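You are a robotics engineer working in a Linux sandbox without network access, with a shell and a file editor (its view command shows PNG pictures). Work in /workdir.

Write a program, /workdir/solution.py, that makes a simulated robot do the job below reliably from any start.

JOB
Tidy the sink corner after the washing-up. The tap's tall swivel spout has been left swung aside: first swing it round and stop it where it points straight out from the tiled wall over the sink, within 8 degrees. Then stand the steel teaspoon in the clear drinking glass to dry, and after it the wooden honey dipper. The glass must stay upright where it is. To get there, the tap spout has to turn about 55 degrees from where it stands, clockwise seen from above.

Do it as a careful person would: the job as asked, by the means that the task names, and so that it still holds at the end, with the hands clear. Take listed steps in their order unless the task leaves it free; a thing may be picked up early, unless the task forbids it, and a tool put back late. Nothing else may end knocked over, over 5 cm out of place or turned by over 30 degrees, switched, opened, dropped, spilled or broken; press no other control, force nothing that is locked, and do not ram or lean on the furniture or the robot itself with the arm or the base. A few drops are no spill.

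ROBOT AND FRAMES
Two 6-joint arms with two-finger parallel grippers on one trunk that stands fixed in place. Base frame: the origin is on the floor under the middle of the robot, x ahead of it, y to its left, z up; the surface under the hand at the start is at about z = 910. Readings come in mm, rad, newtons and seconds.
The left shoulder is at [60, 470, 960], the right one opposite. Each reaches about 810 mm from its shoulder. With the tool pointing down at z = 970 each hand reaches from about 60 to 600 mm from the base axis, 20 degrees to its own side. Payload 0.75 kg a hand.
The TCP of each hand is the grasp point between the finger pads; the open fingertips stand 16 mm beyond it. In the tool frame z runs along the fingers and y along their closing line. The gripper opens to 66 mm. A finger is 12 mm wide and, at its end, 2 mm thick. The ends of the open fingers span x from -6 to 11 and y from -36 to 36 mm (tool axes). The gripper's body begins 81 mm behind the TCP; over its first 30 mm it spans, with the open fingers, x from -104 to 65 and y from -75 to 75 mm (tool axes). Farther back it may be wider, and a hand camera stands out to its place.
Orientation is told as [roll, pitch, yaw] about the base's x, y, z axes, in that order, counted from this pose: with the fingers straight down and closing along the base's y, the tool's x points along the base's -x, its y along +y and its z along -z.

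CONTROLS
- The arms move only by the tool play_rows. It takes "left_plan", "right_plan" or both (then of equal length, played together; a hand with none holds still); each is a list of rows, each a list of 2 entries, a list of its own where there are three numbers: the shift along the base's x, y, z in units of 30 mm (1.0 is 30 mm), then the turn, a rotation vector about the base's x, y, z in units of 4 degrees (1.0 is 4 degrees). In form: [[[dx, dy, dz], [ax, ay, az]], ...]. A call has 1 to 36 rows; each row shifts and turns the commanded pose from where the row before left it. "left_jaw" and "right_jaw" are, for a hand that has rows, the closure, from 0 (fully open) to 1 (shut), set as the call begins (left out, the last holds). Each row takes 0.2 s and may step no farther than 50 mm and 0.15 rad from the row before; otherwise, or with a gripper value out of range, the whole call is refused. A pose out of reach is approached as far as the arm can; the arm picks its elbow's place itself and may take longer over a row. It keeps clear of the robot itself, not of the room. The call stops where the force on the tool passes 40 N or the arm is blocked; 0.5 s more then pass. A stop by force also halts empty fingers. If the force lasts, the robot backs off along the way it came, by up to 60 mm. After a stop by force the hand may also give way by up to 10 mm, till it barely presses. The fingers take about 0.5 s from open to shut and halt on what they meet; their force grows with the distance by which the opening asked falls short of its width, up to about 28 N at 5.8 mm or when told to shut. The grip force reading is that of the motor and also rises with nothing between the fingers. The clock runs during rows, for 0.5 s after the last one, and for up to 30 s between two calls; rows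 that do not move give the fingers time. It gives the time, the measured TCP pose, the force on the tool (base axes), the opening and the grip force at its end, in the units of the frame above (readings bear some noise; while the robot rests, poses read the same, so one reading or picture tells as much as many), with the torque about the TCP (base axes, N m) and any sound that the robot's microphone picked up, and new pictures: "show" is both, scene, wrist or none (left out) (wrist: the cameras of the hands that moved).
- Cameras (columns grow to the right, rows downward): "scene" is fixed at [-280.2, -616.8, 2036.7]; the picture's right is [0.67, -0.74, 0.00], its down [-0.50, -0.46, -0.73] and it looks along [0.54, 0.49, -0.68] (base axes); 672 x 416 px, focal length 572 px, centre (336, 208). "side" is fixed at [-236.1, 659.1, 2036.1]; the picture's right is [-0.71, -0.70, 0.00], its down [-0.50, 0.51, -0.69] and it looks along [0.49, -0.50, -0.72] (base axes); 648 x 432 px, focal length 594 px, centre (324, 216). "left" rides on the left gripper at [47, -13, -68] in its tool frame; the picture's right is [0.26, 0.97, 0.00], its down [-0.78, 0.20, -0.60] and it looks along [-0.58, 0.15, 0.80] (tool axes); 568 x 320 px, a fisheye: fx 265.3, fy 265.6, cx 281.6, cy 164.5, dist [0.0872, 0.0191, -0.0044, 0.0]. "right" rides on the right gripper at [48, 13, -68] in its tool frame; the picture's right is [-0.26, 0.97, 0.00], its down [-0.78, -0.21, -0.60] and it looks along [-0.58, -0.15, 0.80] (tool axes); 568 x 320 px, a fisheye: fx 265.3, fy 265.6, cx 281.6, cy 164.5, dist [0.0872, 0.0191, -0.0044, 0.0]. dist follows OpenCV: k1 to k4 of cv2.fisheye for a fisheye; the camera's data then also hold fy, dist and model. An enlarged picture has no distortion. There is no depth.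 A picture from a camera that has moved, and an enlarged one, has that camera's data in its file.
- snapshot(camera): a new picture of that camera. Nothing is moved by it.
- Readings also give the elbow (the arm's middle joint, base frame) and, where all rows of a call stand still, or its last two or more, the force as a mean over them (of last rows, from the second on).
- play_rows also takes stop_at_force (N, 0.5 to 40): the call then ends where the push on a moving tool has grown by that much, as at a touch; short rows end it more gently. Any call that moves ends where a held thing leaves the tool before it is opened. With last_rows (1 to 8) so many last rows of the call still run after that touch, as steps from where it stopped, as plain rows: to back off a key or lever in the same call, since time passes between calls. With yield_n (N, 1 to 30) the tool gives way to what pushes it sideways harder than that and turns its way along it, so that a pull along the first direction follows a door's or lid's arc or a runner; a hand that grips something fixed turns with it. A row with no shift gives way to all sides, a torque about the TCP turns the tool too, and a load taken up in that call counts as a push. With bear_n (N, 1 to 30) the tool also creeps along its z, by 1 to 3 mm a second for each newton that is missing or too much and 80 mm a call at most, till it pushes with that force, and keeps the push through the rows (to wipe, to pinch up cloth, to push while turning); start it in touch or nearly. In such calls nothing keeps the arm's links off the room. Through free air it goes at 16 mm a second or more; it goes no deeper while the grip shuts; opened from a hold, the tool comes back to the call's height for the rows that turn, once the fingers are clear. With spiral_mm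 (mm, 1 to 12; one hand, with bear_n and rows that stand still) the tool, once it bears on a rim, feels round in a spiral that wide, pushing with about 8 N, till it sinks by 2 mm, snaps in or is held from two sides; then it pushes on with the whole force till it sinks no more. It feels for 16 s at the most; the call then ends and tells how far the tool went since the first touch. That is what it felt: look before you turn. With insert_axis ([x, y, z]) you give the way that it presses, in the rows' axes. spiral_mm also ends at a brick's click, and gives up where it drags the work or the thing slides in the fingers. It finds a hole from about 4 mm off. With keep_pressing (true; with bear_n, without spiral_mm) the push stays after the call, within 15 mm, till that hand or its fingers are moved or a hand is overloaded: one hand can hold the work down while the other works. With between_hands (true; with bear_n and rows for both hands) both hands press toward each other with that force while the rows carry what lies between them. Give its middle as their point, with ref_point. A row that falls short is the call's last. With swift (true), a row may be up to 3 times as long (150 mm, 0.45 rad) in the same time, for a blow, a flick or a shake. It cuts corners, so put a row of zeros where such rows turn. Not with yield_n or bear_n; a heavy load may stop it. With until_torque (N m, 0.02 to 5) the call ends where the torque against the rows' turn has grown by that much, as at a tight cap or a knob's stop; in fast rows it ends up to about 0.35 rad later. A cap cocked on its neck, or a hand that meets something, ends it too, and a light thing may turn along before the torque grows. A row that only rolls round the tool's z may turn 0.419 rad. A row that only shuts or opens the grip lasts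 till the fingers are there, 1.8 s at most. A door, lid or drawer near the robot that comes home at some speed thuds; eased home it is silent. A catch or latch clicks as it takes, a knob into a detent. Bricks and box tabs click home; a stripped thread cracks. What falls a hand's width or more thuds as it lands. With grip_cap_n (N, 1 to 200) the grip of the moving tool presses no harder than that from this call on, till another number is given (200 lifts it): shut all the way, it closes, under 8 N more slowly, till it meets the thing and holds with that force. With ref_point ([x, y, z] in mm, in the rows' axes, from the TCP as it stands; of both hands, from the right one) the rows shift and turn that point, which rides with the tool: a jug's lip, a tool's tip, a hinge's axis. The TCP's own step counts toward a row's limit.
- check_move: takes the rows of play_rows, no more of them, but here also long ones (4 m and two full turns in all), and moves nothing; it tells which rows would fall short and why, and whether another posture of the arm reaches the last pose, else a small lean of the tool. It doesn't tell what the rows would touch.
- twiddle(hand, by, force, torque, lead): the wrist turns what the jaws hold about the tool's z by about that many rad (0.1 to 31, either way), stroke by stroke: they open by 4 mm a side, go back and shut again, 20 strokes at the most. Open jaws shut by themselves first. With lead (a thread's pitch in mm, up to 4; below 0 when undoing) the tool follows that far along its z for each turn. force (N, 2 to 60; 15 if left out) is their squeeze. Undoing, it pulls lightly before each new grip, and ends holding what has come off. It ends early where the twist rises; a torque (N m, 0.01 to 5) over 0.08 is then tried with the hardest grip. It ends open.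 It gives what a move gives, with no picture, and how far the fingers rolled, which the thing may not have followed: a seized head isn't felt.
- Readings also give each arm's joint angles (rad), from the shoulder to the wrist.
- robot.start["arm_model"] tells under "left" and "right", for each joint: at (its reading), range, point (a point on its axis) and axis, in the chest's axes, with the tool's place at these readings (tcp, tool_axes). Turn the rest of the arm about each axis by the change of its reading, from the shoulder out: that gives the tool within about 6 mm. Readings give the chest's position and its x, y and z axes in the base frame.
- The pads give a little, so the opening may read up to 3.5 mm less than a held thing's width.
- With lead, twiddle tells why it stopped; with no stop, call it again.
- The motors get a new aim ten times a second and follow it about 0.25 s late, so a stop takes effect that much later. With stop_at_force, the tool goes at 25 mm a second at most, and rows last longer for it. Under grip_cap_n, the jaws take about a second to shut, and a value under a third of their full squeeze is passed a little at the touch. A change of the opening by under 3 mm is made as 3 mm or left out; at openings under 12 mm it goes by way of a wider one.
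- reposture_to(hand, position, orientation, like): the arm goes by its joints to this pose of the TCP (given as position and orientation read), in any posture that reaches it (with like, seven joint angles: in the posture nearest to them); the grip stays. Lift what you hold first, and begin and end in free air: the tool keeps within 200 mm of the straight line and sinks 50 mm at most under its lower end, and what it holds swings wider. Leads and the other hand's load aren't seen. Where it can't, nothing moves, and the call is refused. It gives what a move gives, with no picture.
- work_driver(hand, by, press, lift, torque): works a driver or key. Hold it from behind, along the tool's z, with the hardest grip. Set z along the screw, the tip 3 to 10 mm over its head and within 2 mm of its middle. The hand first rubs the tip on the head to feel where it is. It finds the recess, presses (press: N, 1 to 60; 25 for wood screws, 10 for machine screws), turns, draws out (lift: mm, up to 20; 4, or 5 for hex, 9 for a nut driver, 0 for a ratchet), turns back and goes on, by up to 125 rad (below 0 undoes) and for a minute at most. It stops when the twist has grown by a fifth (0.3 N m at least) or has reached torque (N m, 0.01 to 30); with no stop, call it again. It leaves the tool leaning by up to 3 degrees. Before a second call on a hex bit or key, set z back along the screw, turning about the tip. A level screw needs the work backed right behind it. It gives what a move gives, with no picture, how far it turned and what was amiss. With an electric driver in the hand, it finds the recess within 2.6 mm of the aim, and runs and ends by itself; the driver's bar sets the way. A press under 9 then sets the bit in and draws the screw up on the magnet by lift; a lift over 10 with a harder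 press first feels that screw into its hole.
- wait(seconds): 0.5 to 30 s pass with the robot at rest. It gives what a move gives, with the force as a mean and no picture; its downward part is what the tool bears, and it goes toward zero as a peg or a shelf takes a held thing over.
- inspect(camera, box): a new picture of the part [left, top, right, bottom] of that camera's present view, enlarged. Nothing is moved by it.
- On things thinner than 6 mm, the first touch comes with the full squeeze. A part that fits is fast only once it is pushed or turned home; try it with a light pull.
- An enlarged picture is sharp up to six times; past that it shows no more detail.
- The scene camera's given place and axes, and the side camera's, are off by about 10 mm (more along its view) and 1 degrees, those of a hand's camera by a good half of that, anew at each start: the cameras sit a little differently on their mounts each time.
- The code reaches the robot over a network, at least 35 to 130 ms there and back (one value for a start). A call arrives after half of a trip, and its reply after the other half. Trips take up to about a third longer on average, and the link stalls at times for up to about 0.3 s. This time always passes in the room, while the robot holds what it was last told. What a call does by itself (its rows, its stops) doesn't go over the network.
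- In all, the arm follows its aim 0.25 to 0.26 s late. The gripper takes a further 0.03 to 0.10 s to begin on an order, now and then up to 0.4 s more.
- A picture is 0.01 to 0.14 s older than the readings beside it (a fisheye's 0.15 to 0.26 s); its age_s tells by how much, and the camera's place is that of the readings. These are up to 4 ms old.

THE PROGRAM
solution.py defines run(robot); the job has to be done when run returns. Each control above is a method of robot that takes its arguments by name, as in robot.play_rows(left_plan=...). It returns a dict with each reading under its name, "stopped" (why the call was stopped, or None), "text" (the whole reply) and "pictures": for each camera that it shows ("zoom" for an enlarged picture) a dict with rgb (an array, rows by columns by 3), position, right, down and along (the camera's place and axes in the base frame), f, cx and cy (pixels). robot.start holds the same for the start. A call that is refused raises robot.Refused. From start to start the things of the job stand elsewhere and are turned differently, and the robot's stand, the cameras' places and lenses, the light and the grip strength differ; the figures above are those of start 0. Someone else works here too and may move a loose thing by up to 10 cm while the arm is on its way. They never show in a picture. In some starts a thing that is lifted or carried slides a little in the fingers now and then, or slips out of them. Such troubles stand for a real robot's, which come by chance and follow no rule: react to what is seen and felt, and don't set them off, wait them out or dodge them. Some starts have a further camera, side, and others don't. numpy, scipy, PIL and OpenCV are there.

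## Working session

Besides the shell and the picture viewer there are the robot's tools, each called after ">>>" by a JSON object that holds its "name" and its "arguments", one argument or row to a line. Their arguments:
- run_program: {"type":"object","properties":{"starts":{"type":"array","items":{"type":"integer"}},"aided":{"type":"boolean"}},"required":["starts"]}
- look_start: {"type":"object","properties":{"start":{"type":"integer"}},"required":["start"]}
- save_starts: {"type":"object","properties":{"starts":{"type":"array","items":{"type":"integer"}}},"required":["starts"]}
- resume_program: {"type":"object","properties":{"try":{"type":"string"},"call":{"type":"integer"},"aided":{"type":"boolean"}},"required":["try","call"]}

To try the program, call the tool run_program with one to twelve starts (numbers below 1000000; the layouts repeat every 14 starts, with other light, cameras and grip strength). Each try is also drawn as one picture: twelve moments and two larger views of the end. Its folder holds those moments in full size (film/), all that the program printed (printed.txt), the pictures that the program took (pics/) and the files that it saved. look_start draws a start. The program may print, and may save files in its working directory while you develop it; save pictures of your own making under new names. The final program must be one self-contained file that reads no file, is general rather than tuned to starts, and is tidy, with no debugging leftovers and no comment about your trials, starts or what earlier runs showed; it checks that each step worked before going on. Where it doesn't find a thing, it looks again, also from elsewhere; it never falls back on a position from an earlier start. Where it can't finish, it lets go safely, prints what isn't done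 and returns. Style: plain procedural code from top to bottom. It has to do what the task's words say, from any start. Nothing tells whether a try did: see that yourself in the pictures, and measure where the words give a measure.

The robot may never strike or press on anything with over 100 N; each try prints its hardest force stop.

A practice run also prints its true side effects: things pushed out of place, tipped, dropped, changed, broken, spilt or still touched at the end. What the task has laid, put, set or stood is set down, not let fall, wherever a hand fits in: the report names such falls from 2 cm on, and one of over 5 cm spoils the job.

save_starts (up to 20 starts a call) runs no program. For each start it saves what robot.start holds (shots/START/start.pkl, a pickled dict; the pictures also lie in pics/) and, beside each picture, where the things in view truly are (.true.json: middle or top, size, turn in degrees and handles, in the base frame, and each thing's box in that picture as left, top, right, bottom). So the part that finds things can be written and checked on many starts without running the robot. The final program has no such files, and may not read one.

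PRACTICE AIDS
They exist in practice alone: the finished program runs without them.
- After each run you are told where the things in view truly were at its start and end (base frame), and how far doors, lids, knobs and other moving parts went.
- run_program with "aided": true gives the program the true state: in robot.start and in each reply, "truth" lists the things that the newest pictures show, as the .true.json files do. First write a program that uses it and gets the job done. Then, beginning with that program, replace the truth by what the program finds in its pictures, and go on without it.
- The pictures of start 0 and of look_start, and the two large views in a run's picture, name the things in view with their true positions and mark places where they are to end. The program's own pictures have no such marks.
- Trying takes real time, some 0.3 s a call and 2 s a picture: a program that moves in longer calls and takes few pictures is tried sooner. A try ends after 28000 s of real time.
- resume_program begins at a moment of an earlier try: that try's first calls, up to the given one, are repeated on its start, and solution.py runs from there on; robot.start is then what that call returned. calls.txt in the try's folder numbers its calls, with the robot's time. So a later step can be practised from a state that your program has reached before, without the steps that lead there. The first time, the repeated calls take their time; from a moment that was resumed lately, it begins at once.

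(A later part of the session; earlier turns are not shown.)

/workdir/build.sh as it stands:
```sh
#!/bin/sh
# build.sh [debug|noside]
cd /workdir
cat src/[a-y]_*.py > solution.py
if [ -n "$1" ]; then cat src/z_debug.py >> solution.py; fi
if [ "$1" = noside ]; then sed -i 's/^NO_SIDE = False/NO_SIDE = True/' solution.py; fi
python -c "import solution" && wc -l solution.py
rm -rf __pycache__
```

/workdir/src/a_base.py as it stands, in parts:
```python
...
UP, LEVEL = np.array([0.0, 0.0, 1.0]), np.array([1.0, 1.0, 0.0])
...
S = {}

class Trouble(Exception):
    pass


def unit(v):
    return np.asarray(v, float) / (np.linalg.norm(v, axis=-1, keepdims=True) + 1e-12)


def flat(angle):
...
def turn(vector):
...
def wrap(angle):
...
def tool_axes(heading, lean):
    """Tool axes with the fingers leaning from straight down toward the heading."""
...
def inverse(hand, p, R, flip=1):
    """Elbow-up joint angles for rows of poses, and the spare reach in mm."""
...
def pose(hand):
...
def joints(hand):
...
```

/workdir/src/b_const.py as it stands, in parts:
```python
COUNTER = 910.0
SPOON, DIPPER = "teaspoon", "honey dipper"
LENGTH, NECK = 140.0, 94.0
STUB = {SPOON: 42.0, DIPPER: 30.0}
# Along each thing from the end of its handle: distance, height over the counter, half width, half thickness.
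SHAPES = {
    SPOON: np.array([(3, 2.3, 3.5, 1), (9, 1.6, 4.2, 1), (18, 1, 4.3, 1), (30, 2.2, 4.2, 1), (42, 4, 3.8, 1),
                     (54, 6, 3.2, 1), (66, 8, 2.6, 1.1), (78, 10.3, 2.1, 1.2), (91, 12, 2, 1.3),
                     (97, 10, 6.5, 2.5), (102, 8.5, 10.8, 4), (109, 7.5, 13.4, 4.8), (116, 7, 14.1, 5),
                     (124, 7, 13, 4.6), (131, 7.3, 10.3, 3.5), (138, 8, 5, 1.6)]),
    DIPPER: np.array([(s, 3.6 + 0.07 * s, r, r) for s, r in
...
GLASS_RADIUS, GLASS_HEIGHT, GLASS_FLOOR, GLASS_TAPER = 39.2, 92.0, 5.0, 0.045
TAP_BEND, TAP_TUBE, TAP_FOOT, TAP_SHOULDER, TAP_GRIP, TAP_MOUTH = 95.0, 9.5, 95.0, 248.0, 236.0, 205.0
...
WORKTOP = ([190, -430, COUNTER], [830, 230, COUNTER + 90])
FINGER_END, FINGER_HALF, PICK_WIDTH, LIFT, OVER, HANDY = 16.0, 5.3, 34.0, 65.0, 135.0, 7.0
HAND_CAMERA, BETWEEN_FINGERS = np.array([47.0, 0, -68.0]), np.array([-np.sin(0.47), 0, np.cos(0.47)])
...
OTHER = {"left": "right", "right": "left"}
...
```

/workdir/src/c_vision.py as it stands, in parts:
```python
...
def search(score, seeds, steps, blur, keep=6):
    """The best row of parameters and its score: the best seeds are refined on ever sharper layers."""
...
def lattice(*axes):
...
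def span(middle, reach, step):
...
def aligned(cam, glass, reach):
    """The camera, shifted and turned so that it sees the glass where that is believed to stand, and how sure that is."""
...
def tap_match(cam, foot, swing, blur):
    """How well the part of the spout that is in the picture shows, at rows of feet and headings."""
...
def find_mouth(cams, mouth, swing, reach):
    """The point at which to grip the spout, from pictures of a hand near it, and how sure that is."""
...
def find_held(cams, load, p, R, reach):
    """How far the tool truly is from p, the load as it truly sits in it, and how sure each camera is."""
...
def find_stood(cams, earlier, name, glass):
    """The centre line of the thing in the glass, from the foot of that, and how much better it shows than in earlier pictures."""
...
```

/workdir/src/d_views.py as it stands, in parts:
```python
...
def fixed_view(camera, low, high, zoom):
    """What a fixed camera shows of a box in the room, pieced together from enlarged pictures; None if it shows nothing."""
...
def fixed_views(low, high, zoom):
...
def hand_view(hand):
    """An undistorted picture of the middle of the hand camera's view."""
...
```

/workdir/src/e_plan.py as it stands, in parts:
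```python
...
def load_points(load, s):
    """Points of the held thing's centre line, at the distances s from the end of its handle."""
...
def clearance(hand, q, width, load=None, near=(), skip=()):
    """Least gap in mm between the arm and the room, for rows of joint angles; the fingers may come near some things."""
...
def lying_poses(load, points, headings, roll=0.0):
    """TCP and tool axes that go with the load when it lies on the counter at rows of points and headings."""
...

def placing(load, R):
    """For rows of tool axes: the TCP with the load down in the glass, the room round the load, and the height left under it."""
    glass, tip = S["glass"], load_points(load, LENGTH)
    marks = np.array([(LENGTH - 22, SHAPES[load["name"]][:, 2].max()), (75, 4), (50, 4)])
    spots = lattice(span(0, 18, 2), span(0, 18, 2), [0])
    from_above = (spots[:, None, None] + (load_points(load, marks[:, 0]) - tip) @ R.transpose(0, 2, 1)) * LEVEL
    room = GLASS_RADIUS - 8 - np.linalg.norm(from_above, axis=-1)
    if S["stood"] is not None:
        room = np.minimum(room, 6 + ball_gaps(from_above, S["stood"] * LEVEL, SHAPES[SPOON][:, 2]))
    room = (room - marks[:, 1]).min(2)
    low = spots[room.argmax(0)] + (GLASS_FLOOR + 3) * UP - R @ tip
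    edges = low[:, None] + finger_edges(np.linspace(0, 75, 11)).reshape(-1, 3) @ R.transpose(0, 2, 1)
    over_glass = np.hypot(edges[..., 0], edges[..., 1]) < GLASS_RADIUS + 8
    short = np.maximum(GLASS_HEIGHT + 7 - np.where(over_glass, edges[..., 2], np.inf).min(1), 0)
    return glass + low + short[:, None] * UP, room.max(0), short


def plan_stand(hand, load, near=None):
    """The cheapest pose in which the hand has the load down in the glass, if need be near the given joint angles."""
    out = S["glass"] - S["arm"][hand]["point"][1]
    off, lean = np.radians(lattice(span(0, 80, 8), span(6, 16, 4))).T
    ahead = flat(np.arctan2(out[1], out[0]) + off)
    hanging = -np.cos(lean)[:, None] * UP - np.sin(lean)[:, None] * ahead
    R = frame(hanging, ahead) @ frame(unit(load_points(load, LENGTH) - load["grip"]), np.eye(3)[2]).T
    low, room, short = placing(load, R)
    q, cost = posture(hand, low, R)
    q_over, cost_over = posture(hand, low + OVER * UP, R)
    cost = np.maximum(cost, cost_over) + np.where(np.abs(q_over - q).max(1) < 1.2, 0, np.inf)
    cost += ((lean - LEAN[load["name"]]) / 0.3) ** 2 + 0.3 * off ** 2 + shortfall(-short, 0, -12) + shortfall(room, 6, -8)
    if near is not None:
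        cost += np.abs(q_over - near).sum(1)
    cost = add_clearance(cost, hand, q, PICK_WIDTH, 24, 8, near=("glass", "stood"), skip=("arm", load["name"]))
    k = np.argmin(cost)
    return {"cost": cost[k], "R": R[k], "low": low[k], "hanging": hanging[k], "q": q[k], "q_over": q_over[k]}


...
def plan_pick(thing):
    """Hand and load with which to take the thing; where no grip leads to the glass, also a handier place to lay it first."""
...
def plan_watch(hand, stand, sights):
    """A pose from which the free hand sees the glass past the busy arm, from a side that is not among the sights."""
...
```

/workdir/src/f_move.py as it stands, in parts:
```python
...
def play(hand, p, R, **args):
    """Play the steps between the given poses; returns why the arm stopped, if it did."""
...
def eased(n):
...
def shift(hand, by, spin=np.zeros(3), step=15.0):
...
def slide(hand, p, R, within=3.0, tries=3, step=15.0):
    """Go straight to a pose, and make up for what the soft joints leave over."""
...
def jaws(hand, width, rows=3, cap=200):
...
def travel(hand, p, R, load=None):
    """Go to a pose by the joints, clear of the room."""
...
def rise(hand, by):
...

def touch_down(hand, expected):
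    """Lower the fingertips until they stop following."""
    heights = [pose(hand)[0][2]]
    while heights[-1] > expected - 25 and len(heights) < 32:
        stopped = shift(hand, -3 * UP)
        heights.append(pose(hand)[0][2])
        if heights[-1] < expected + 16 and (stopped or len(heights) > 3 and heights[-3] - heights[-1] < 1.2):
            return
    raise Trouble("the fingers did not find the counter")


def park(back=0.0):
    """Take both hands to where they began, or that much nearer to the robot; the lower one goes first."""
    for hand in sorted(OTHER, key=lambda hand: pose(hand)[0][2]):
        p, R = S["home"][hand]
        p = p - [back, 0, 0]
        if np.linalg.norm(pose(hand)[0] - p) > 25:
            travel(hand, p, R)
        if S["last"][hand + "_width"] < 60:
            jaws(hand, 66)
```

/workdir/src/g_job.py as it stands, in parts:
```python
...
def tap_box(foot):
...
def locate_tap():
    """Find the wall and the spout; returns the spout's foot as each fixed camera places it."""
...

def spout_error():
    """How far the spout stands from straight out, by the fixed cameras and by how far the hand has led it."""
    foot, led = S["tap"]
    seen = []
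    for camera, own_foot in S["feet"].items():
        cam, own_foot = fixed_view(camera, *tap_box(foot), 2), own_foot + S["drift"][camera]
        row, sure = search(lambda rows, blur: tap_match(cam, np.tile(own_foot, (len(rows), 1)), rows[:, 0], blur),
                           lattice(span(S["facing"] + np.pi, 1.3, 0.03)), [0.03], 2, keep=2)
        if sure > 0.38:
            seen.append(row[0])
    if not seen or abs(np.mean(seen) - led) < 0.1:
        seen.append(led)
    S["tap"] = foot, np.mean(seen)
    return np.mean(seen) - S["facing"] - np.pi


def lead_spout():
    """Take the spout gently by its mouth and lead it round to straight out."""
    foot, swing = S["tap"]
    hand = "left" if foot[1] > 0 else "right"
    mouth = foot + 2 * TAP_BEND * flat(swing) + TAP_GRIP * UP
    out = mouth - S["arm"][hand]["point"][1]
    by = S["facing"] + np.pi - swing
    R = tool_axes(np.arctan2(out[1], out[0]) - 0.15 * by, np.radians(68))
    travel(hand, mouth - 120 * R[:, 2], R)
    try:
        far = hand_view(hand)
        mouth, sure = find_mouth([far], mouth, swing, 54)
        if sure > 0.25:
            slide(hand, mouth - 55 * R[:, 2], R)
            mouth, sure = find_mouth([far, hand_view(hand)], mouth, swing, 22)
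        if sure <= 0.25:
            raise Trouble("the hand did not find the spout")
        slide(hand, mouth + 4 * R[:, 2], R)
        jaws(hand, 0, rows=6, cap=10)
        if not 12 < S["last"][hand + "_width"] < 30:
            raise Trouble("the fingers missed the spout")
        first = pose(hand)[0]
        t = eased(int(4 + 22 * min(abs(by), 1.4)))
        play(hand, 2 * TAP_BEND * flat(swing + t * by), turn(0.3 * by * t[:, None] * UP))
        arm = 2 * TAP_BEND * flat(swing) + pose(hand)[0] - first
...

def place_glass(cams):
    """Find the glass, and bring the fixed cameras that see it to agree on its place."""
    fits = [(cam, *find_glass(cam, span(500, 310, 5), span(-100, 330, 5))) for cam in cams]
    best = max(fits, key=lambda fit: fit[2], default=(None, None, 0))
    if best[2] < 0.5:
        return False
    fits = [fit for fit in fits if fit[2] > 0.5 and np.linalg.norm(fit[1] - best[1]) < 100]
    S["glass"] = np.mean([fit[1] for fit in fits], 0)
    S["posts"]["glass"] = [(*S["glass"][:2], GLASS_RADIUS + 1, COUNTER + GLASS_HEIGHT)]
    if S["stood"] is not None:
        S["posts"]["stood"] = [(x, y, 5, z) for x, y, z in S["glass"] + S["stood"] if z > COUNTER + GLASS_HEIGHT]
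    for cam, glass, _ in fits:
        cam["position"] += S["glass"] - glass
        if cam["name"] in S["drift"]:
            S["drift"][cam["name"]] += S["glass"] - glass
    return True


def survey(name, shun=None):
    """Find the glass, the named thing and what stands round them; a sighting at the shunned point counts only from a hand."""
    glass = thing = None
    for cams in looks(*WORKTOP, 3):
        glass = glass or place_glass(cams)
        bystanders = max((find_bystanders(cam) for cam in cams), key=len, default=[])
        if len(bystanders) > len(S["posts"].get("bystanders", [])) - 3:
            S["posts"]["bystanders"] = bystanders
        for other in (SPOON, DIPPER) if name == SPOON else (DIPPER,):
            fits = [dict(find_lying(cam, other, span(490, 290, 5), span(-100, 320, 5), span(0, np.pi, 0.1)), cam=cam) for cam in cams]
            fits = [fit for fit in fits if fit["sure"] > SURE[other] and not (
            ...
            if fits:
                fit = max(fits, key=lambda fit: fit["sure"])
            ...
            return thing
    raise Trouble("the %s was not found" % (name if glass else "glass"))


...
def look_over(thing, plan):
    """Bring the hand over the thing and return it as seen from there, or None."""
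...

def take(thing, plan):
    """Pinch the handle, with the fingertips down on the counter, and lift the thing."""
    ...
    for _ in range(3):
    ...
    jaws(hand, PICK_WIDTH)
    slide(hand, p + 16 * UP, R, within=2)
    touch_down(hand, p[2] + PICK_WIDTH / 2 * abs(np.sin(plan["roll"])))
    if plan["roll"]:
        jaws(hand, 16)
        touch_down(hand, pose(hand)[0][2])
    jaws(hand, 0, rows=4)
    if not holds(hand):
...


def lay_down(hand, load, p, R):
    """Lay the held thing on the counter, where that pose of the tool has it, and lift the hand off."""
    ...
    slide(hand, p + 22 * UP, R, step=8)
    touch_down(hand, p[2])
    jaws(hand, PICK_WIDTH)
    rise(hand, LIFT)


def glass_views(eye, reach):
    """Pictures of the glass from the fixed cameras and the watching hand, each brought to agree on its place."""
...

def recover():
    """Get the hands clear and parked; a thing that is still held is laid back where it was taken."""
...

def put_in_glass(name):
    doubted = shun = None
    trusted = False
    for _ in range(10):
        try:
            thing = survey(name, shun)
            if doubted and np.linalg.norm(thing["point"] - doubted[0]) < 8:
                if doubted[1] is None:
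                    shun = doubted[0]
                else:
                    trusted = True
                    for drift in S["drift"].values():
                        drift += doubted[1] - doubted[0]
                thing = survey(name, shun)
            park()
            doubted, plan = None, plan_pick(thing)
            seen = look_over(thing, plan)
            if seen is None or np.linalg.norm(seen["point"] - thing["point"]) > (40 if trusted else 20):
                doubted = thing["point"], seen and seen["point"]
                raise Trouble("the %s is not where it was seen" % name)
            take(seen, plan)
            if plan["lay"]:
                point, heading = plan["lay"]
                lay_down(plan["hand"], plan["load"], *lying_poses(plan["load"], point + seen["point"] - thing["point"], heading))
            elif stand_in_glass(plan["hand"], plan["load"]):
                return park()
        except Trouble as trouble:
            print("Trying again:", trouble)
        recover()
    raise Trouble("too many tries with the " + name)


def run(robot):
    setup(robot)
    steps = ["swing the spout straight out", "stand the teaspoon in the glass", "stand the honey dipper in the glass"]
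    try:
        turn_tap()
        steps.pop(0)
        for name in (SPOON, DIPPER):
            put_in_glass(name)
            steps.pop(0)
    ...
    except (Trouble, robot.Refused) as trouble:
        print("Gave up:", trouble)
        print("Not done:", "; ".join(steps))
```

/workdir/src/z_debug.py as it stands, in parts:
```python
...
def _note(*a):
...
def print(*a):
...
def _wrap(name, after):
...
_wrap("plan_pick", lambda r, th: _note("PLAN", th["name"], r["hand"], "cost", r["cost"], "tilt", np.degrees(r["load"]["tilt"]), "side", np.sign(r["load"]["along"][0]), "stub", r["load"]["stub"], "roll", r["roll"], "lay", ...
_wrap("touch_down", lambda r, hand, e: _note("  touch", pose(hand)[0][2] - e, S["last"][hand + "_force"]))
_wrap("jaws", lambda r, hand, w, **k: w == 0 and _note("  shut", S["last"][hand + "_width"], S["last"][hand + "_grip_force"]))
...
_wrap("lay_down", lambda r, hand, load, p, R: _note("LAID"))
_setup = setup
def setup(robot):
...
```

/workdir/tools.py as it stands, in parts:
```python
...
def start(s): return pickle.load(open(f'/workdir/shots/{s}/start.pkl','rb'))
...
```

```bash
cd /workdir && wc -l src/*.py; cat runs/008_start0/notes.txt | cut -c1-260; echo; head -75 runs/008_start1/notes.txt | cut -c1-260; tail -1 runs/008_start1/notes.txt
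```

```text
   99 src/a_base.py
   38 src/b_const.py
  335 src/c_vision.py
   48 src/d_views.py
  226 src/e_plan.py
  118 src/f_move.py
  336 src/g_job.py
  100 src/z_debug.py
 1300 total
    0 #4   tap scene [795.6 336.4 887.2] 236.02 0.55
    0 #5   tap scene [785.  321.3 917. ] 235.22 0.54
    0 #5   tap side [803.1 302.5 897.8] 234.71 0.70
    0 #8   tap side [782.6 308.8 911.2] 234.99 0.73
    8 #11   mouth [17.2 -8.4 13.8] 0.56
   11 #13   mouth [11.2 -3.  13. ] 0.46
   18 #15   shut 18.00 8.20
   28 #18 led 1.14 facing 0.22
   33 #24 SPOUT -2.30 true -2.70
   33 #34   glass scene [-2.2 19. ] 0.87
   33 #34   glass side [-1.9 15.9] 0.85
   33 #34   lying tea scene  err [-0.4 17.9] 1 sure 0.59
   33 #34   lying tea side  err [-0.7 14.5] 2 sure 0.67
   33 #34   lying hon scene  err [ 2.2 18.8] 1 sure 0.85
   33 #34   lying hon side  err [ 2.6 16.1] -0 sure 0.84
   33 #34 PLAN teaspoon right cost 0.99 tilt 5.00 side 1.00 stub 42.00 roll 0.00 lay None
   47 #36   lying tea right  err [-0.3  0.8] -3 sure 0.51
   52 #41   lying tea right close err [-1.6 -0. ] -3 sure 0.68
   61 #51   touch -0.50 [3.0, 5.9, 17.8]
   63 #52   shut 6.50 28.20
   80 #65   held ['scene 0.84', 'side 0.72', 'left 0.89'] sure [28. 53. 55.] d [-4.5 19.4 -4.6] stub 44.64 turn 6 tip [-11.6  11.9 138.5] mid [  1.   20.9 206.7] true [  4.  20. 209.] tilt 78 yaw -152.0 z [1049.0, 1190.0] glass [438.0, -77.0]
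   90 #77   held ['scene 0.69', 'side 0.72', 'left 0.89'] sure [33. 60. 52.] d [ 1.7 -4.  -0.1] stub 47.88 turn 1 tip [ -6.5  -7.4 119. ] mid [  6.6  -0.2 187.4] true [  7.   2. 187.] tilt 79 yaw -154.0 z [1026.0, 1167.0] glass [438.0, -77.0]
   94 #86   held ['scene 0.66', 'side 0.69', 'left 0.88'] sure [39. 41. 56.] d [0.1 3.4 1.1] stub 42.33 turn 4 tip [-10.8  -9.3 111.6] mid [  2.4   3.6 179.1] true [  5.   5. 183.] tilt 79 yaw -153.0 z [1022.0, 1164.0] glass [438.0, -77.0]
  103 #98   held ['scene 0.49', 'side 0.50', 'left 0.87'] sure [29. 50. 45.] d [-2.7 -5.4 -0.3] stub 42.36 turn 2 tip [-10.1  -7.8  53.8] mid [  1.7   2.4 122. ] true [  6.   9. 126.] tilt 79 yaw -154.0 z [966.0, 1107.0] glass [438.0, -77.0]
  109 #107   held ['scene 0.49', 'side 0.53', 'left 0.64'] sure [41. 41. 50.] d [1.3 1.2 2.5] stub 44.10 turn 2 tip [-9.9 -2.2 15.2] mid [ 3.7  8.2 83.1] true [ 7. 13. 83.] tilt 79 yaw -153.0 z [922.0, 1063.0] glass [438.0, -77.0]
  122 #118 STOOD ['scene 0.83', 'side 0.81', 'left 0.86'] [63. 62. 57.] hd -169 mid [12.7  2.5 68.1] true [12.  4. 67.] tilt 54 yaw -169.0 z [917.0, 1038.0] glass [438.0, -77.0]
  134 #131   glass scene [-2.  17.3] 0.82
  134 #131   glass side [ 0.4 15.9] 0.80
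  134 #131   lying hon scene  err [ 3.4 18.2] 1 sure 0.86
  134 #131   lying hon side  err [ 0.8 16.9] -1 sure 0.85
  134 #131 PLAN honey dipper right cost 1.04 tilt 10.00 side 1.00 stub 30.00 roll 0.00 lay None
  144 #133   lying hon right  err [ 0.8 -1.6] -4 sure 0.90
  144 #133 PRINT Trying again: the honey dipper is not where it was seen
  148 #145   glass scene [-1.1 16.4] 0.82
  148 #145   glass side [-0.6 16.7] 0.80
  148 #145   lying hon scene  err [ 3.2 17.9] 1 sure 0.86
  148 #145   lying hon side  err [ 0.8 16.4] -0 sure 0.85
  148 #155   glass scene [-1.2 -1.2] 0.82
  148 #155   glass side [-5.9 -1.8] 0.78
  148 #155   lying hon scene  err [-1.3 -2.4] 0 sure 0.85
  148 #155   lying hon side  err [ 0.7 -3.7] -1 sure 0.84
  148 #155 PLAN honey dipper right cost 1.00 tilt 15.00 side 1.00 stub 30.00 roll 0.00 lay None
  166 #158   lying hon right  err [ 2.6 -3.4] -4 sure 0.90
  171 #163   lying hon right close err [3.7 0.4] -4 sure 0.93
  183 #176   touch -0.73 [13.9, 5.4, 18.8]
  184 #177   shut 7.40 27.90
  201 #189   held ['scene 0.80', 'side 0.79', 'left 0.82'] sure [58. 71. 70.] d [-4.2 -6.7 -7.2] stub 31.20 turn 4 tip [ 11.8 -16.6 131.9] mid [  9.1 -11.5 201.8] true [ 10. -14. 200.] tilt 88 yaw -40.0 z [1040.0, 1181.0] glass [438.0, -77.0]
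  207 #199   held ['scene 0.75', 'side 0.76', 'left 0.84'] sure [59. 70. 77.] d [0.7 2.6 0.9] stub 29.22 turn 1 tip [ 14.7 -12.  106.7] mid [ 10.3  -4.8 176.4] true [ 10.  -8. 176.] tilt 88 yaw -32.0 z [1015.0, 1157.0] glass [438.0, -77.0]
  213 #209   held ['scene 0.74', 'side 0.71', 'left 0.79'] sure [57. 65. 77.] d [ 0.  -0.6  0.4] stub 28.86 turn 1 tip [  7.   11.9 109.5] mid [  3.2  19.5 179.1] true [  3.  17. 179.] tilt 88 yaw -32.0 z [1018.0, 1160.0] glass [438.0, -77.0]
  219 #219   held ['scene 0.76', 'side 0.77', 'left 0.83'] sure [62. 69. 79.] d [0.3 0.8 0.1] stub 30.00 turn 0 tip [ 12.9 -10.3 111.2] mid [  8.8  -3.6 180.9] true [  8.  -7. 180.] tilt 88 yaw -28.0 z [1020.0, 1161.0] glass [438.0, -77.0]
  227 #230   held ['scene 0.57', 'side 0.76', 'left 0.79'] sure [66. 73. 75.] d [ 0.4 -1.4  0. ] stub 28.89 turn 1 tip [ 10.6 -11.9  52.3] mid [  7.5  -5.6 122.1] true [  7.  -8. 122.] tilt 88 yaw -33.0 z [961.0, 1103.0] glass [438.0, -77.0]
  234 #241   held ['scene 0.57', 'side 0.68', 'left 0.81'] sure [54. 55. 46.] d [-1.7 -1.   5.6] stub 26.19 turn 1 tip [ 13.9 -12.7  14.4] mid [ 9.2 -7.  84.1] true [ 9. -9. 82.] tilt 88 yaw -37.0 z [921.0, 1062.0] glass [438.0, -77.0]
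  239 #251   held ['scene 0.55', 'side 0.68', 'left 0.79'] sure [42. 58. 50.] d [ 1.  -1.1 -1. ] stub 26.34 turn 1 tip [ 14.7 -13.9  11.8] mid [ 8.2 -6.8 81.3] true [ 7. -8. 81.] tilt 86 yaw -39.0 z [920.0, 1062.0] glass [438.0, -77.0]
  254 #263 STOOD ['scene 0.74', 'side 0.81', 'left 0.84'] [58. 37. 35.] hd -36 mid [-13.2   1.1  67.2] true [-16.   0.  70.] tilt 82 yaw -30.0 z [914.0, 1045.0] glass [438.0, -81.0]
  268 #266 PRINT Done.
  268 #266 END real 561 s true [11.  8. 67.] tilt 54 yaw -165.0 z [916.0, 1039.0] glass [438.0, -81.0] | true [-16.   0.  70.] tilt 82 yaw -30.0 z [914.0, 1045.0] glass [438.0, -81.0]

    0 #4   tap scene [801.1 348.4 900.5] 236.31 0.78
    0 #7   tap scene [800.2 348.9 901.1] 236.38 0.70
    0 #7   tap side [783.4 347.5 906. ] 235.72 0.74
    0 #8   tap side [780.7 347.5 909.6] 235.72 0.77
    9 #11   mouth [13.6  7.6  9.9] 0.53
   11 #13   mouth [14.1  4.8  9.9] 0.40
   18 #15   shut 18.50 8.30
   28 #18 led -1.68 facing 0.44
   34 #24 SPOUT -4.20 true -5.10
   38 #26   mouth [18.   2.8 -7. ] 0.60
   41 #29   mouth [13.8  3.  -3.2] 0.51
   48 #31   shut 17.50 8.70
   54 #34 led -1.42 facing 0.44
   58 #40 SPOUT -4.64 true -3.60
   62 #42   mouth [34.3 -0.1  8.1] 0.60
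   66 #45   mouth [38.3  0.7  4.7] 0.52
   73 #47   shut 12.70 10.10
   79 #50 led -0.06 facing 0.44
   83 #56 SPOUT -0.41 true -1.00
   83 #68   glass scene [19.4  9.8] 0.84
   83 #68   glass side [-3.8  8.5] 0.83
   83 #68   lying tea scene  err [7.5 7.2] 1 sure 0.64
   83 #68   lying tea side  err [12.9  7.7] 1 sure 0.51
   83 #68   lying hon scene  err [ 8.2 12.1] 2 sure 0.84
   83 #68   lying hon side  err [11.8 10.2] -1 sure 0.87
   83 #68 PLAN teaspoon left cost 0.71 tilt 20.00 side -1.00 stub 42.00 roll 0.00 lay None
  100 #70   lying tea left  err [0.6 3.6] 1 sure 0.63
  106 #76   lying tea left close err [4.1 0.8] 1 sure 0.65
  117 #89   touch -2.55 [3.1, 0.2, 19.6]
  119 #90   shut 6.20 30.20
  137 #102   held ['scene 0.66', 'side 0.31', 'right 0.71'] sure [49. 52.] d [ 0.8  4.5 10.9] stub 48.18 turn 2 tip [  0.6  -1.6 149. ] mid [  9.9  -8.4 218.1] true [ 15.  -9. 218.] tilt 81 yaw 141.0 z [1058.0, 1198.0] glass [358.0, 22.0]
  146 #114   held ['scene 0.48', 'side 0.37', 'right 0.69'] sure [49. 64.] d [-0.5 -1.9  2.5] stub 47.58 turn 2 tip [ -3.6   5.7 117.7] mid [  4.4  -1.2 186.9] true [  9.  -1. 184.] tilt 82 yaw 152.0 z [1024.0, 1164.0] glass [358.0, 22.0]
  153 #124   held ['scene 0.47', 'side 0.26', 'right 0.70'] sure [68.] d [ 2.4 -0.9 -3.2] stub 45.30 turn 4 tip [-8.4  1.2 52.8] mid [  3.9  -3.8 121.6] true [  7.  -3. 123.] tilt 81 yaw 149.0 z [963.0, 1103.0] glass [358.0, 22.0]
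  159 #134   held ['scene 0.53', 'side 0.21', 'right 0.54'] sure [49. 55.] d [-3.2  1.5  1. ] stub 44.85 turn 3 tip [-7.   2.1 10.8] mid [ 3.4  0.1 80. ] true [ 8. -1. 81.] tilt 81 yaw 150.0 z [921.0, 1061.0] glass [358.0, 22.0]
  176 #146 STOOD ['scene 0.77', 'side 0.80', 'right 0.68'] [51. 45. 20.] hd 143 mid [12.6 -9.3 67.9] true [11. -6. 67.] tilt 54 yaw 144.0 z [917.0, 1038.0] glass [358.0, 22.0]
  189 #160   glass scene [7.4 8.3] 0.79
  189 #160   glass side [9.6 8. ] 0.80
  189 #160   lying hon scene  err [10.2 11.3] 1 sure 0.85
  189 #160   lying hon side  err [ 9.9 10.4] -0 sure 0.86
  189 #160 PLAN honey dipper right cost 2.75 tilt -5.00 side 1.00 stub 30.00 roll 0.00 lay None
  204 #163   lying hon right  err [  3.9 -14.8] 0 sure 0.88
  204 #163 PRINT Trying again: the honey dipper is not where it was seen
  209 #177   glass scene [8.4 8.8] 0.81
  209 #177   glass side [6.8 9.8] 0.79
  209 #177   lying hon scene  err [ 9.2 10.7] 1 sure 0.85
  209 #177   lying hon side  err [11.2  9.4] -1 sure 0.86
  209 #189   glass scene [  2.  -16.4] 0.81
  209 #189   glass side [  4.1 -18.5] 0.82
  209 #189   lying hon scene  err [  3.9 -15.3] 1 sure 0.86
  209 #189   lying hon side  err [  4.3 -13.6] -0 sure 0.88
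  209 #189 PLAN honey dipper right cost 3.00 tilt -5.00 side 1.00 stub 30.00 roll 0.00 lay None
  230 #192   lying hon right  err [  2.7 -13.7] 1 sure 0.88
  235 #197   lying hon right close err [ 0.4 -7.7] 1 sure 0.83
  246 #209   touch -1.10 [5.7, 4.3, 20.1]
  248 #210   shut 7.20 29.60
  265 #222   held ['scene 0.81', 'side 0.74', 'left 0.75'] sure [67. 79. 76.] d [ 11.3 -30.2   8.1] stub 33.06 turn 2 tip [ 17.3 -45.4 145.5] mid [ 16.  -39.7 215.5] true [ 19. -41. 215.] tilt 89 yaw -153.0 z [1055.0, 1196.0] glass [358.0, 22.0]
  274 #234   held ['scene 0.73', 'side 0.74', 'left 0.80'] sure [59. 70. 76.] d [ 5.6 -1.3 -3.8] stub 31.41 turn 2 tip [  2.5 -18.1 105.3] mid [  1.9 -14.  175.3] true [  1. -14. 179.] tilt 89 yaw -138.0 z [1018.0, 1159.0] glass [358.0, 22.0]
  280 #243   held ['scene 0.74', 'side 0.73', 'left 0.75'] sure [64. 65. 76.] d [-4.3  2.7  1.5] stub 36.06 turn 1 tip [ 13.2   4.2 119.4] mid [ 12.7   9.6 189.4] true [ 16.   7. 188.] tilt 89 yaw -137.0 z [1028.0, 1169.0] glass [358.0, 22.0]
  286 #253   held ['scene 0.74', 'side 0.73', 'left 0.76'] sure [60. 69. 75.] d [ 4.8  0.  -1. ] stub 33.69 turn 1 tip [ 18.5  -0.5 114. ] mid [ 19.2   5.  183.9] true [ 19.   2. 185.] tilt 89 yaw -140.0 z [1025.0, 1165.0] glass [358.0, 22.0]
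  294 #264   held ['scene 0.79', 'side 0.74', 'left 0.71'] sure [63. 73. 76.] d [ 0.  -2.  -1.1] stub 33.39 turn 1 tip [15.9 -1.4 58.7] mid [ 16.1   3.2 128.7] true [ 15.   3. 130.] tilt 89 yaw -135.0 z [969.0, 1110.0] glass [358.0, 22.0]
  300 #274   held ['scene 0.75', 'side 0.75', 'left 0.73'] sure [67. 73. 78.] d [-2.4  3.9  4.5] stub 32.67 turn 1 tip [14.1  3.6 64.3] mid [ 13.9  10.1 134.2] true [ 15.   7. 134.] tilt 89 yaw -128.0 z [974.0, 1115.0] glass [358.0, 22.0]
  306 #284   held ['scene 0.78', 'side 0.75', 'left 0.71'] sure [67. 76. 75.] d [ 2.  -1.4 -5.8] stub 34.32 turn 2 tip [16.  -0.9 58.5] mid [ 18.1   4.9 128.4] true [ 19.   2. 129.] tilt 89 yaw -129.0 z [968.0, 1109.0] glass [358.0, 22.0]
  316 #288 STOPPED stopped in row 5 (right hand): the force on the tool passed its limit at 40 N (the readings are from after the stop); the commanded pose is now the measured one [('right', [2.5, 3.1, 0.1], array([178.]))]
  316 #295   held ['scene 0.76', 'side 0.68', 'left 0.68'] sure [68. 63. 67.] d [ 4.   2.9 -2. ] stub 35.37 turn 2 tip [ 11.8 -13.5  36.4] mid [  9.6 -11.6 106.5] true [  8. -14. 107.] tilt 93 yaw 64.0 z [947.0, 1089.0] glass [356.0, 21.0]
  324 #305   held ['scene 0.79', 'side 0.63', 'left 0.69'] sure [70. 58. 71.] d [0.9 6.4 0.4] stub 34.68 turn 1 tip [ 10.3 -16.7  34.3] mid [  8.4 -13.2 104.4] true [  8. -19. 103.] tilt 93 yaw 58.0 z [944.0, 1086.0] glass [353.0, 19.0]
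  354 #333 PRINT Trying again: the honey dipper could not be seen over the glass
  378 #347   touch -0.20 [5.5, 4.3, 18.1]
  382 #350 LAID
  394 #367   glass scene [ 64.2 140.2] 0.35
  394 #367   glass side [ 368.9 -346.1] 0.25
  394 #367   lying hon scene  err [  3.  -12.3] 3 sure 0.85
  394 #367   lying hon side  err [  3.1 -12.9] 0 sure 0.88
  405 #381   glass scene [ 64.2 136. ] 0.36
  405 #381   glass side [ 368.2 -345.8] 0.25
  405 #381   lying hon scene  err [  3.2 -12.6] 2 sure 0.86
  993 #884 END real 2426 s true [ 41. -10.  19.] tilt 3 yaw 159.0 z [916.0, 932.0] glass [324.0, 101.0] | true [  55. -237.   17.] tilt 0 yaw -160.0 z [910.0, 934.0] glass [324.0, 101.0]
```

```bash
cd /workdir && python - <<'EOF'
def sub(p,a,b,new):
    s=open(p).read(); i=s.index(a); j=s.index(b,i+1) if b else len(s)
    open(p,'w').write(s[:i]+new+s[j:])
def rep(p,a,b):
    s=open(p).read(); assert a in s,(p,a); open(p,'w').write(s.replace(a,b))
P='/workdir/src/e_plan.py'
rep(P,'''def placing(load, R):
    """For rows of tool axes: the TCP with the load down in the glass, the room round the load, and the height left under it."""
    glass, tip = S["glass"], load_points(load, LENGTH)
    marks = np.array([(LENGTH - 22, SHAPES[load["name"]][:, 2].max()), (75, 4), (50, 4)])
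    spots = lattice(span(0, 18, 2), span(0, 18, 2), [0])
    from_above = (spots[:, None, None] + (load_points(load, marks[:, 0]) - tip) @ R.transpose(0, 2, 1)) * LEVEL
''','''def best_spots(load, R, avoid=None):
    """For rows of tool axes: the spot on the glass's floor for the load's tip, and the room that is left round the load."""
    marks = np.array([(LENGTH - 22, SHAPES[load["name"]][:, 2].max()), (75, 4), (50, 4)])
    spots = lattice(span(0, 18, 2), span(0, 18, 2), [0])
    spots = spots if avoid is None else spots[spots @ avoid <= 0]
    from_tip = load_points(load, marks[:, 0]) - load_points(load, LENGTH)
    from_above = (spots[:, None, None] + from_tip @ R.transpose(0, 2, 1)) * LEVEL
''')
rep(P,'''    low = spots[room.argmax(0)] + (GLASS_FLOOR + 3) * UP - R @ tip
''','''    return spots[room.argmax(0)], room.max(0)


def placing(load, R, spots):
    """For rows of tool axes: the TCP with the tip down at the spot, and how much higher the rim makes the fingers stay."""
    low = spots + (GLASS_FLOOR + 2) * UP - R @ load_points(load, LENGTH)
''')
rep(P,"    return glass + low + short[:, None] * UP, room.max(0), short","    return S[\"glass\"] + low + short[:, None] * UP, short")
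rep(P,"    low, room, short = placing(load, R)\n","    spots, room = best_spots(load, R)\n    low, short = placing(load, R, spots)\n")
rep(P,"room, 6 + ball_gaps","room, 3 + ball_gaps")
P='/workdir/src/b_const.py'
rep(P,"DIPPER: 30.0}","DIPPER: 24.0}"); rep(P,"65.0, 135.0, 7.0","65.0, 145.0, 7.0")
P='/workdir/src/f_move.py'
sub(P,"def touch_down(","def park(",'''def sink(hand, goal, step):
    """Go down to the goal in short steps, keeping to the line over it; returns whether the hand was held up on the way."""
    heights = [pose(hand)[0][2]]
    while heights[-1] > goal[2] + 1.5:
        stopped = shift(hand, np.clip((goal - pose(hand)[0]) * [0.6, 0.6, 1], [-2, -2, -step], 2))
        heights.append(pose(hand)[0][2])
        under_way = len(heights) > 3 and (heights[0] - heights[-1] > 4 or len(heights) > 9)
        if stopped or under_way and heights[-3] - heights[-1] < 0.4 * step:
            return True
    return False


def touch_down(hand, p):
    """Lower the fingertips onto the counter, which they are expected to meet with the TCP at p."""
    if not sink(hand, p - 25 * UP, 3) or pose(hand)[0][2] > p[2] + 16:
        raise Trouble("the fingers did not find the counter")


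''')
P='/workdir/src/g_job.py'
sub(P,"def spout_error(","def place_glass(",'''def spout_error():
    """How far the spout stands from straight out; where no fixed camera sees it, by how far the hand has led it."""
    foot, swing = S["tap"]
    seen = []
    for camera, own_foot in S["feet"].items():
        cam, own_foot = fixed_view(camera, *tap_box(foot), 2), own_foot + S["drift"][camera]
        row, sure = search(lambda rows, blur: tap_match(cam, np.tile(own_foot, (len(rows), 1)), rows[:, 0], blur),
                           lattice(span(S["facing"] + np.pi, 1.3, 0.03)), [0.03], 2, keep=2)
        if sure > 0.38:
            seen.append(row[0])
    if seen:
        S["tap"] = foot, np.mean(seen) if np.ptp(seen) < 0.12 else min(seen, key=lambda angle: abs(angle - swing))
    return S["tap"][1] - S["facing"] - np.pi


def lead_spout():
    """Take the spout gently by its mouth and lead it round to straight out."""
    foot, swing = S["tap"]
    hand = "left" if foot[1] > 0 else "right"
    mouth = foot + 2 * TAP_BEND * flat(swing) + TAP_GRIP * UP
    out = foot - S["arm"][hand]["point"][1]
    off = swing - S["facing"] - np.pi
    R = tool_axes(np.arctan2(out[1], out[0]) - 0.4 + 0.3 * off, np.radians(68))
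    travel(hand, mouth - 120 * R[:, 2], R)
    try:
        far = hand_view(hand)
        mouth, sure = find_mouth([far], mouth, swing, 54)
        if sure > 0.25:
            slide(hand, mouth - 60 * R[:, 2], R)
            mouth, sure = find_mouth([far, hand_view(hand)], mouth, swing, 22)
        if sure <= 0.25:
            raise Trouble("the hand did not find the spout")
        slide(hand, mouth - 4 * R[:, 2] - 6 * UP, R)
        jaws(hand, 0, rows=6, cap=10)
        if not 12 < S["last"][hand + "_width"] < 30:
            raise Trouble("the fingers missed the spout")
        for share in (0.94, 1, 1, 1, 1):
            swing, first = S["tap"][1], pose(hand)[0]
            t = -share * off * eased(int(3 + 22 * min(abs(off), 1.4)))
            stopped = play(hand, 2 * TAP_BEND * flat(swing + t), turn(0.3 * t[:, None] * UP))
            arm = 2 * TAP_BEND * flat(swing) + pose(hand)[0] - first
            S["tap"] = foot, swing + wrap(np.arctan2(arm[1], arm[0]) - swing)
            off = spout_error()
            if stopped or abs(off) < np.radians(1.5) or S["last"][hand + "_width"] < 12:
                break
    finally:
        jaws(hand, 66)
        p, R = pose(hand)
        slide(hand, p - 90 * R[:, 2], R, within=15, tries=2)


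def turn_tap():
    S["feet"] = locate_tap()
    for _ in range(4):
        try:
            lead_spout()
        except Trouble as trouble:
            print("Trying again:", trouble)
        park()
        if abs(spout_error()) < np.radians(4.5):
            return
    if abs(spout_error()) > np.radians(7):
        raise Trouble("the spout could not be set straight")


''')
rep(P,"if best[2] < 0.5:","if best[2] < 0.58:"); rep(P,"fit[2] > 0.5 and","fit[2] >= 0.58 and")
rep(P,'''    raise Trouble("the %s was not found" % (name if glass else "glass"))''','''    raise Missing("the %s was not found" % (name if glass else "glass"))''')
rep('/workdir/src/a_base.py','''class Trouble(Exception):
    pass
''','''class Trouble(Exception):
    """A step went wrong."""


class Missing(Trouble):
    """A thing is nowhere to be seen."""
''')
rep(P,'''    slide(hand, p + 16 * UP, R, within=2)
    touch_down(hand, p[2] + PICK_WIDTH / 2 * abs(np.sin(plan["roll"])))
    if plan["roll"]:
        jaws(hand, 16)
        touch_down(hand, pose(hand)[0][2])
''','''    slide(hand, p + 18 * UP, R, within=2, tries=5)
    touch_down(hand, p + PICK_WIDTH / 2 * abs(np.sin(plan["roll"])) * UP)
    if plan["roll"]:
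        jaws(hand, 16)
        shift(hand, -9 * abs(np.sin(plan["roll"])) * UP)
''')
rep(P,"    touch_down(hand, p[2])\n","    touch_down(hand, p)\n")
sub(P,"def glass_views(","def recover(",'''def glass_views(eye, high):
    """Pictures of the glass and the space that high over it, each brought to agree on the glass's place."""
    cams = fixed_views(S["glass"] - [90, 90, 10], S["glass"] + [90, 90, high], 4) + [hand_view(eye)]
    fits = [aligned(cam, S["glass"], 76 if cam["name"] == eye else 24) for cam in cams]
    return [cam for cam, _, sure in fits if sure > 0.48]


def measure(hand, held, reach):
    """Update where the held thing is over the glass, with the other hand watching from a side that is still lacking."""
    eye, rim = OTHER[hand], S["glass"] + GLASS_HEIGHT * UP
    cams, sights = [], [unit(rim - S["robot"].start["pictures"]["scene"]["position"])]
    for again in range(3):
        if again or not held["watched"]:
            travel(eye, *plan_watch(eye, held["stand"], sights))
            held["watched"] = True
        fresh = glass_views(eye, 310 if reach > 20 else 240)
        cams = fresh + [cam for cam in cams if cam["name"] == eye]
        sights.append(unit(rim - pose(eye)[0] - pose(eye)[1] @ HAND_CAMERA))
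        if not cams:
            continue
        p, R = pose(hand)
        offset, load, sure = find_held(cams, held["load"], p + held["offset"], R, reach)
        good = np.array([unit(rim - cam["position"]) for cam, value in zip(cams, sure) if value > 0.36])
        if len(good) and (reach < 20 or np.abs(good @ good.T).min() < 0.88):
            held.update(offset=held["offset"] + offset, load=load)
            return fresh
    raise Trouble("the %s could not be seen over the glass" % held["load"]["name"])


def bring_over(hand, held):
    """Hold the thing head down over the glass; where it has turned in the fingers, turn the hand to make up for it."""
    for again in range(3):
        stand = held["stand"] = plan_stand(hand, held["load"], joints(hand) if again else None)
        if not np.isfinite(stand["cost"]):
            raise Trouble("the %s cannot be stood in the glass with this grip" % held["load"]["name"])
        travel(hand, stand["low"] + OVER * UP - held["offset"], stand["R"], held["load"])
        cams = measure(hand, held, 54)
        if pose(hand)[1] @ unit(load_points(held["load"], LENGTH) - held["load"]["grip"]) @ stand["hanging"] > np.cos(0.15):
            break
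    return cams


def lower_in(hand, held, spot):
    """Line the tip up over the spot and lower it to the floor of the glass; returns whether it got there."""
    R = pose(hand)[1]

    def low():
        return placing(held["load"], pose(hand)[1][None], spot)[0][0] - held["offset"]

    slide(hand, low() + OVER * UP, R, within=5)
    sink(hand, low() + (GLASS_HEIGHT + 10) * UP, 12)
    for _ in range(4):
        slide(hand, np.r_[low()[:2], pose(hand)[0][2]], R, within=1.8, tries=8)
        measure(hand, held, 12)
        if np.linalg.norm((low() - pose(hand)[0])[:2]) < 3:
            break
    line = low()
    blocked = sink(hand, line + 28 * UP, 5)
    for _ in range(3):
        measure(hand, held, 9)
        left = (pose(hand)[0] - low())[2]
        if blocked or left < 4:
            break
        blocked = sink(hand, np.r_[line[:2] + np.clip(0.5 * (low() - line)[:2], -4, 4), low()[2]], 4)
    return left < 14 and np.linalg.norm((low() - pose(hand)[0])[:2]) < 18


def stand_in_glass(hand, load):
    """Stand the held thing in the glass, by sight; returns whether it is seen standing there after the hand has left."""
    name, spot = load["name"], None
    held = {"load": load, "offset": np.zeros(3), "watched": False}
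    for _ in range(3):
        cams = bring_over(hand, held)
        before = {cam["name"]: cam for cam in cams}
        if name == SPOON:
            S["empty"] = {camera: cam for camera, cam in before.items() if camera in S["drift"]}
        else:
            spine, sure = find_stood(cams, S["empty"], SPOON, S["glass"])
            if np.sum(sure > 0.25) > 1:
                S["stood"] = spine
        spot = best_spots(held["load"], pose(hand)[1][None], spot)[0][0]
        if lower_in(hand, held, spot):
            break
        rise(hand, held["stand"]["low"][2] + OVER - pose(hand)[0][2])
    else:
        raise Trouble("the %s does not go down into the glass" % name)
    jaws(hand, PICK_WIDTH, rows=5)
    p, R = pose(hand)
    slide(hand, p - 50 * R[:, 2] + 35 * UP, R, within=15, tries=2, step=10)
    S["posts"]["stood"] = [(*S["glass"][:2], GLASS_RADIUS + 25, COUNTER + LENGTH)]
    travel(hand, *S["home"][hand])
    spine, sure = find_stood(glass_views(OTHER[hand], 170), before, name, S["glass"])
    if name == SPOON:
        S["stood"] = spine
    return sure.max(initial=0) > 0.25


''')
sub(P,"def put_in_glass(","def run(",'''def put_in_glass(name):
    doubted = shun = None
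    leeway, let_go = 35, False
    for _ in range(10):
        try:
            thing = survey(name, shun)
            if doubted and np.linalg.norm(thing["point"] - doubted[0]) < 8:
                if doubted[1] is None:
                    shun = doubted[0]
                else:
                    leeway = 50
                    for drift in S["drift"].values():
                        drift += doubted[1] - doubted[0]
                thing = survey(name, shun)
            park()
            doubted, plan = None, plan_pick(thing)
            hand, load = plan["hand"], plan["load"]
            seen = look_over(thing, plan)
            if (seen is None or np.linalg.norm(seen["point"] - thing["point"]) > leeway
                    or leeway == 35 and not can_take(seen, plan)):
                doubted = thing["point"], seen and seen["point"]
                raise Trouble("the %s is not where it was seen" % name)
            take(seen, plan)
            if plan["lay"]:
                lay_down(hand, load, *lying_poses(load, *plan["lay"]))
            elif stand_in_glass(hand, load):
                return park()
            else:
                let_go = True
        except Missing:
            if not let_go:
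                raise
            print("The %s was let go in the glass and lies nowhere else." % name)
            return park()
        except Trouble as trouble:
            print("Trying again:", trouble)
        recover()
    raise Trouble("too many tries with the " + name)


''')
rep(P,'''def take(thing, plan):''','''def can_take(thing, plan):
    """Whether the planned grip still has room with the thing lying there."""
    hand = plan["hand"]
    q, spare = inverse(hand, *lying_poses(plan["load"], thing["point"], thing["heading"], plan["roll"]))
    return spare[0] > 15 and clearance(hand, q, PICK_WIDTH, near=("counter",), skip=(thing["name"],))[0] > 6


def take(thing, plan):''')
rep(P,'''        print("Gave up:", trouble)
''','''        print("Gave up:", trouble)
        try:
            recover()
        except (Trouble, robot.Refused) as trouble:
            print("The hands could not be cleared:", trouble)
''')
P='/workdir/src/z_debug.py'
rep(P,'pose(hand)[0][2] - e,','pose(hand)[0] - e,')
rep(P,'_setup = setup','''_wrap("sink", lambda r, hand, goal, step: step != 3 and _note("  sink", step, "blocked" if r else "", pose(hand)[0] - goal, S["last"][hand + "_force"]))
_wrap("slide", lambda r, hand, p, R, **k: k.get("tries", 0) > 4 and _note("  fine", pose(hand)[0] - p))
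_lower_in = lower_in
def lower_in(hand, held, spot):
    _note("SPOT", spot, "pitch %.0f" % np.degrees(-np.arcsin(pose(hand)[1][2, 2])), "short", placing(held["load"], pose(hand)[1][None], spot)[1], "room", best_spots(held["load"], pose(hand)[1][None])[1])
    return _lower_in(hand, held, spot)
_setup = setup''')
EOF
./build.sh debug
```

```text
1372 solution.py
```

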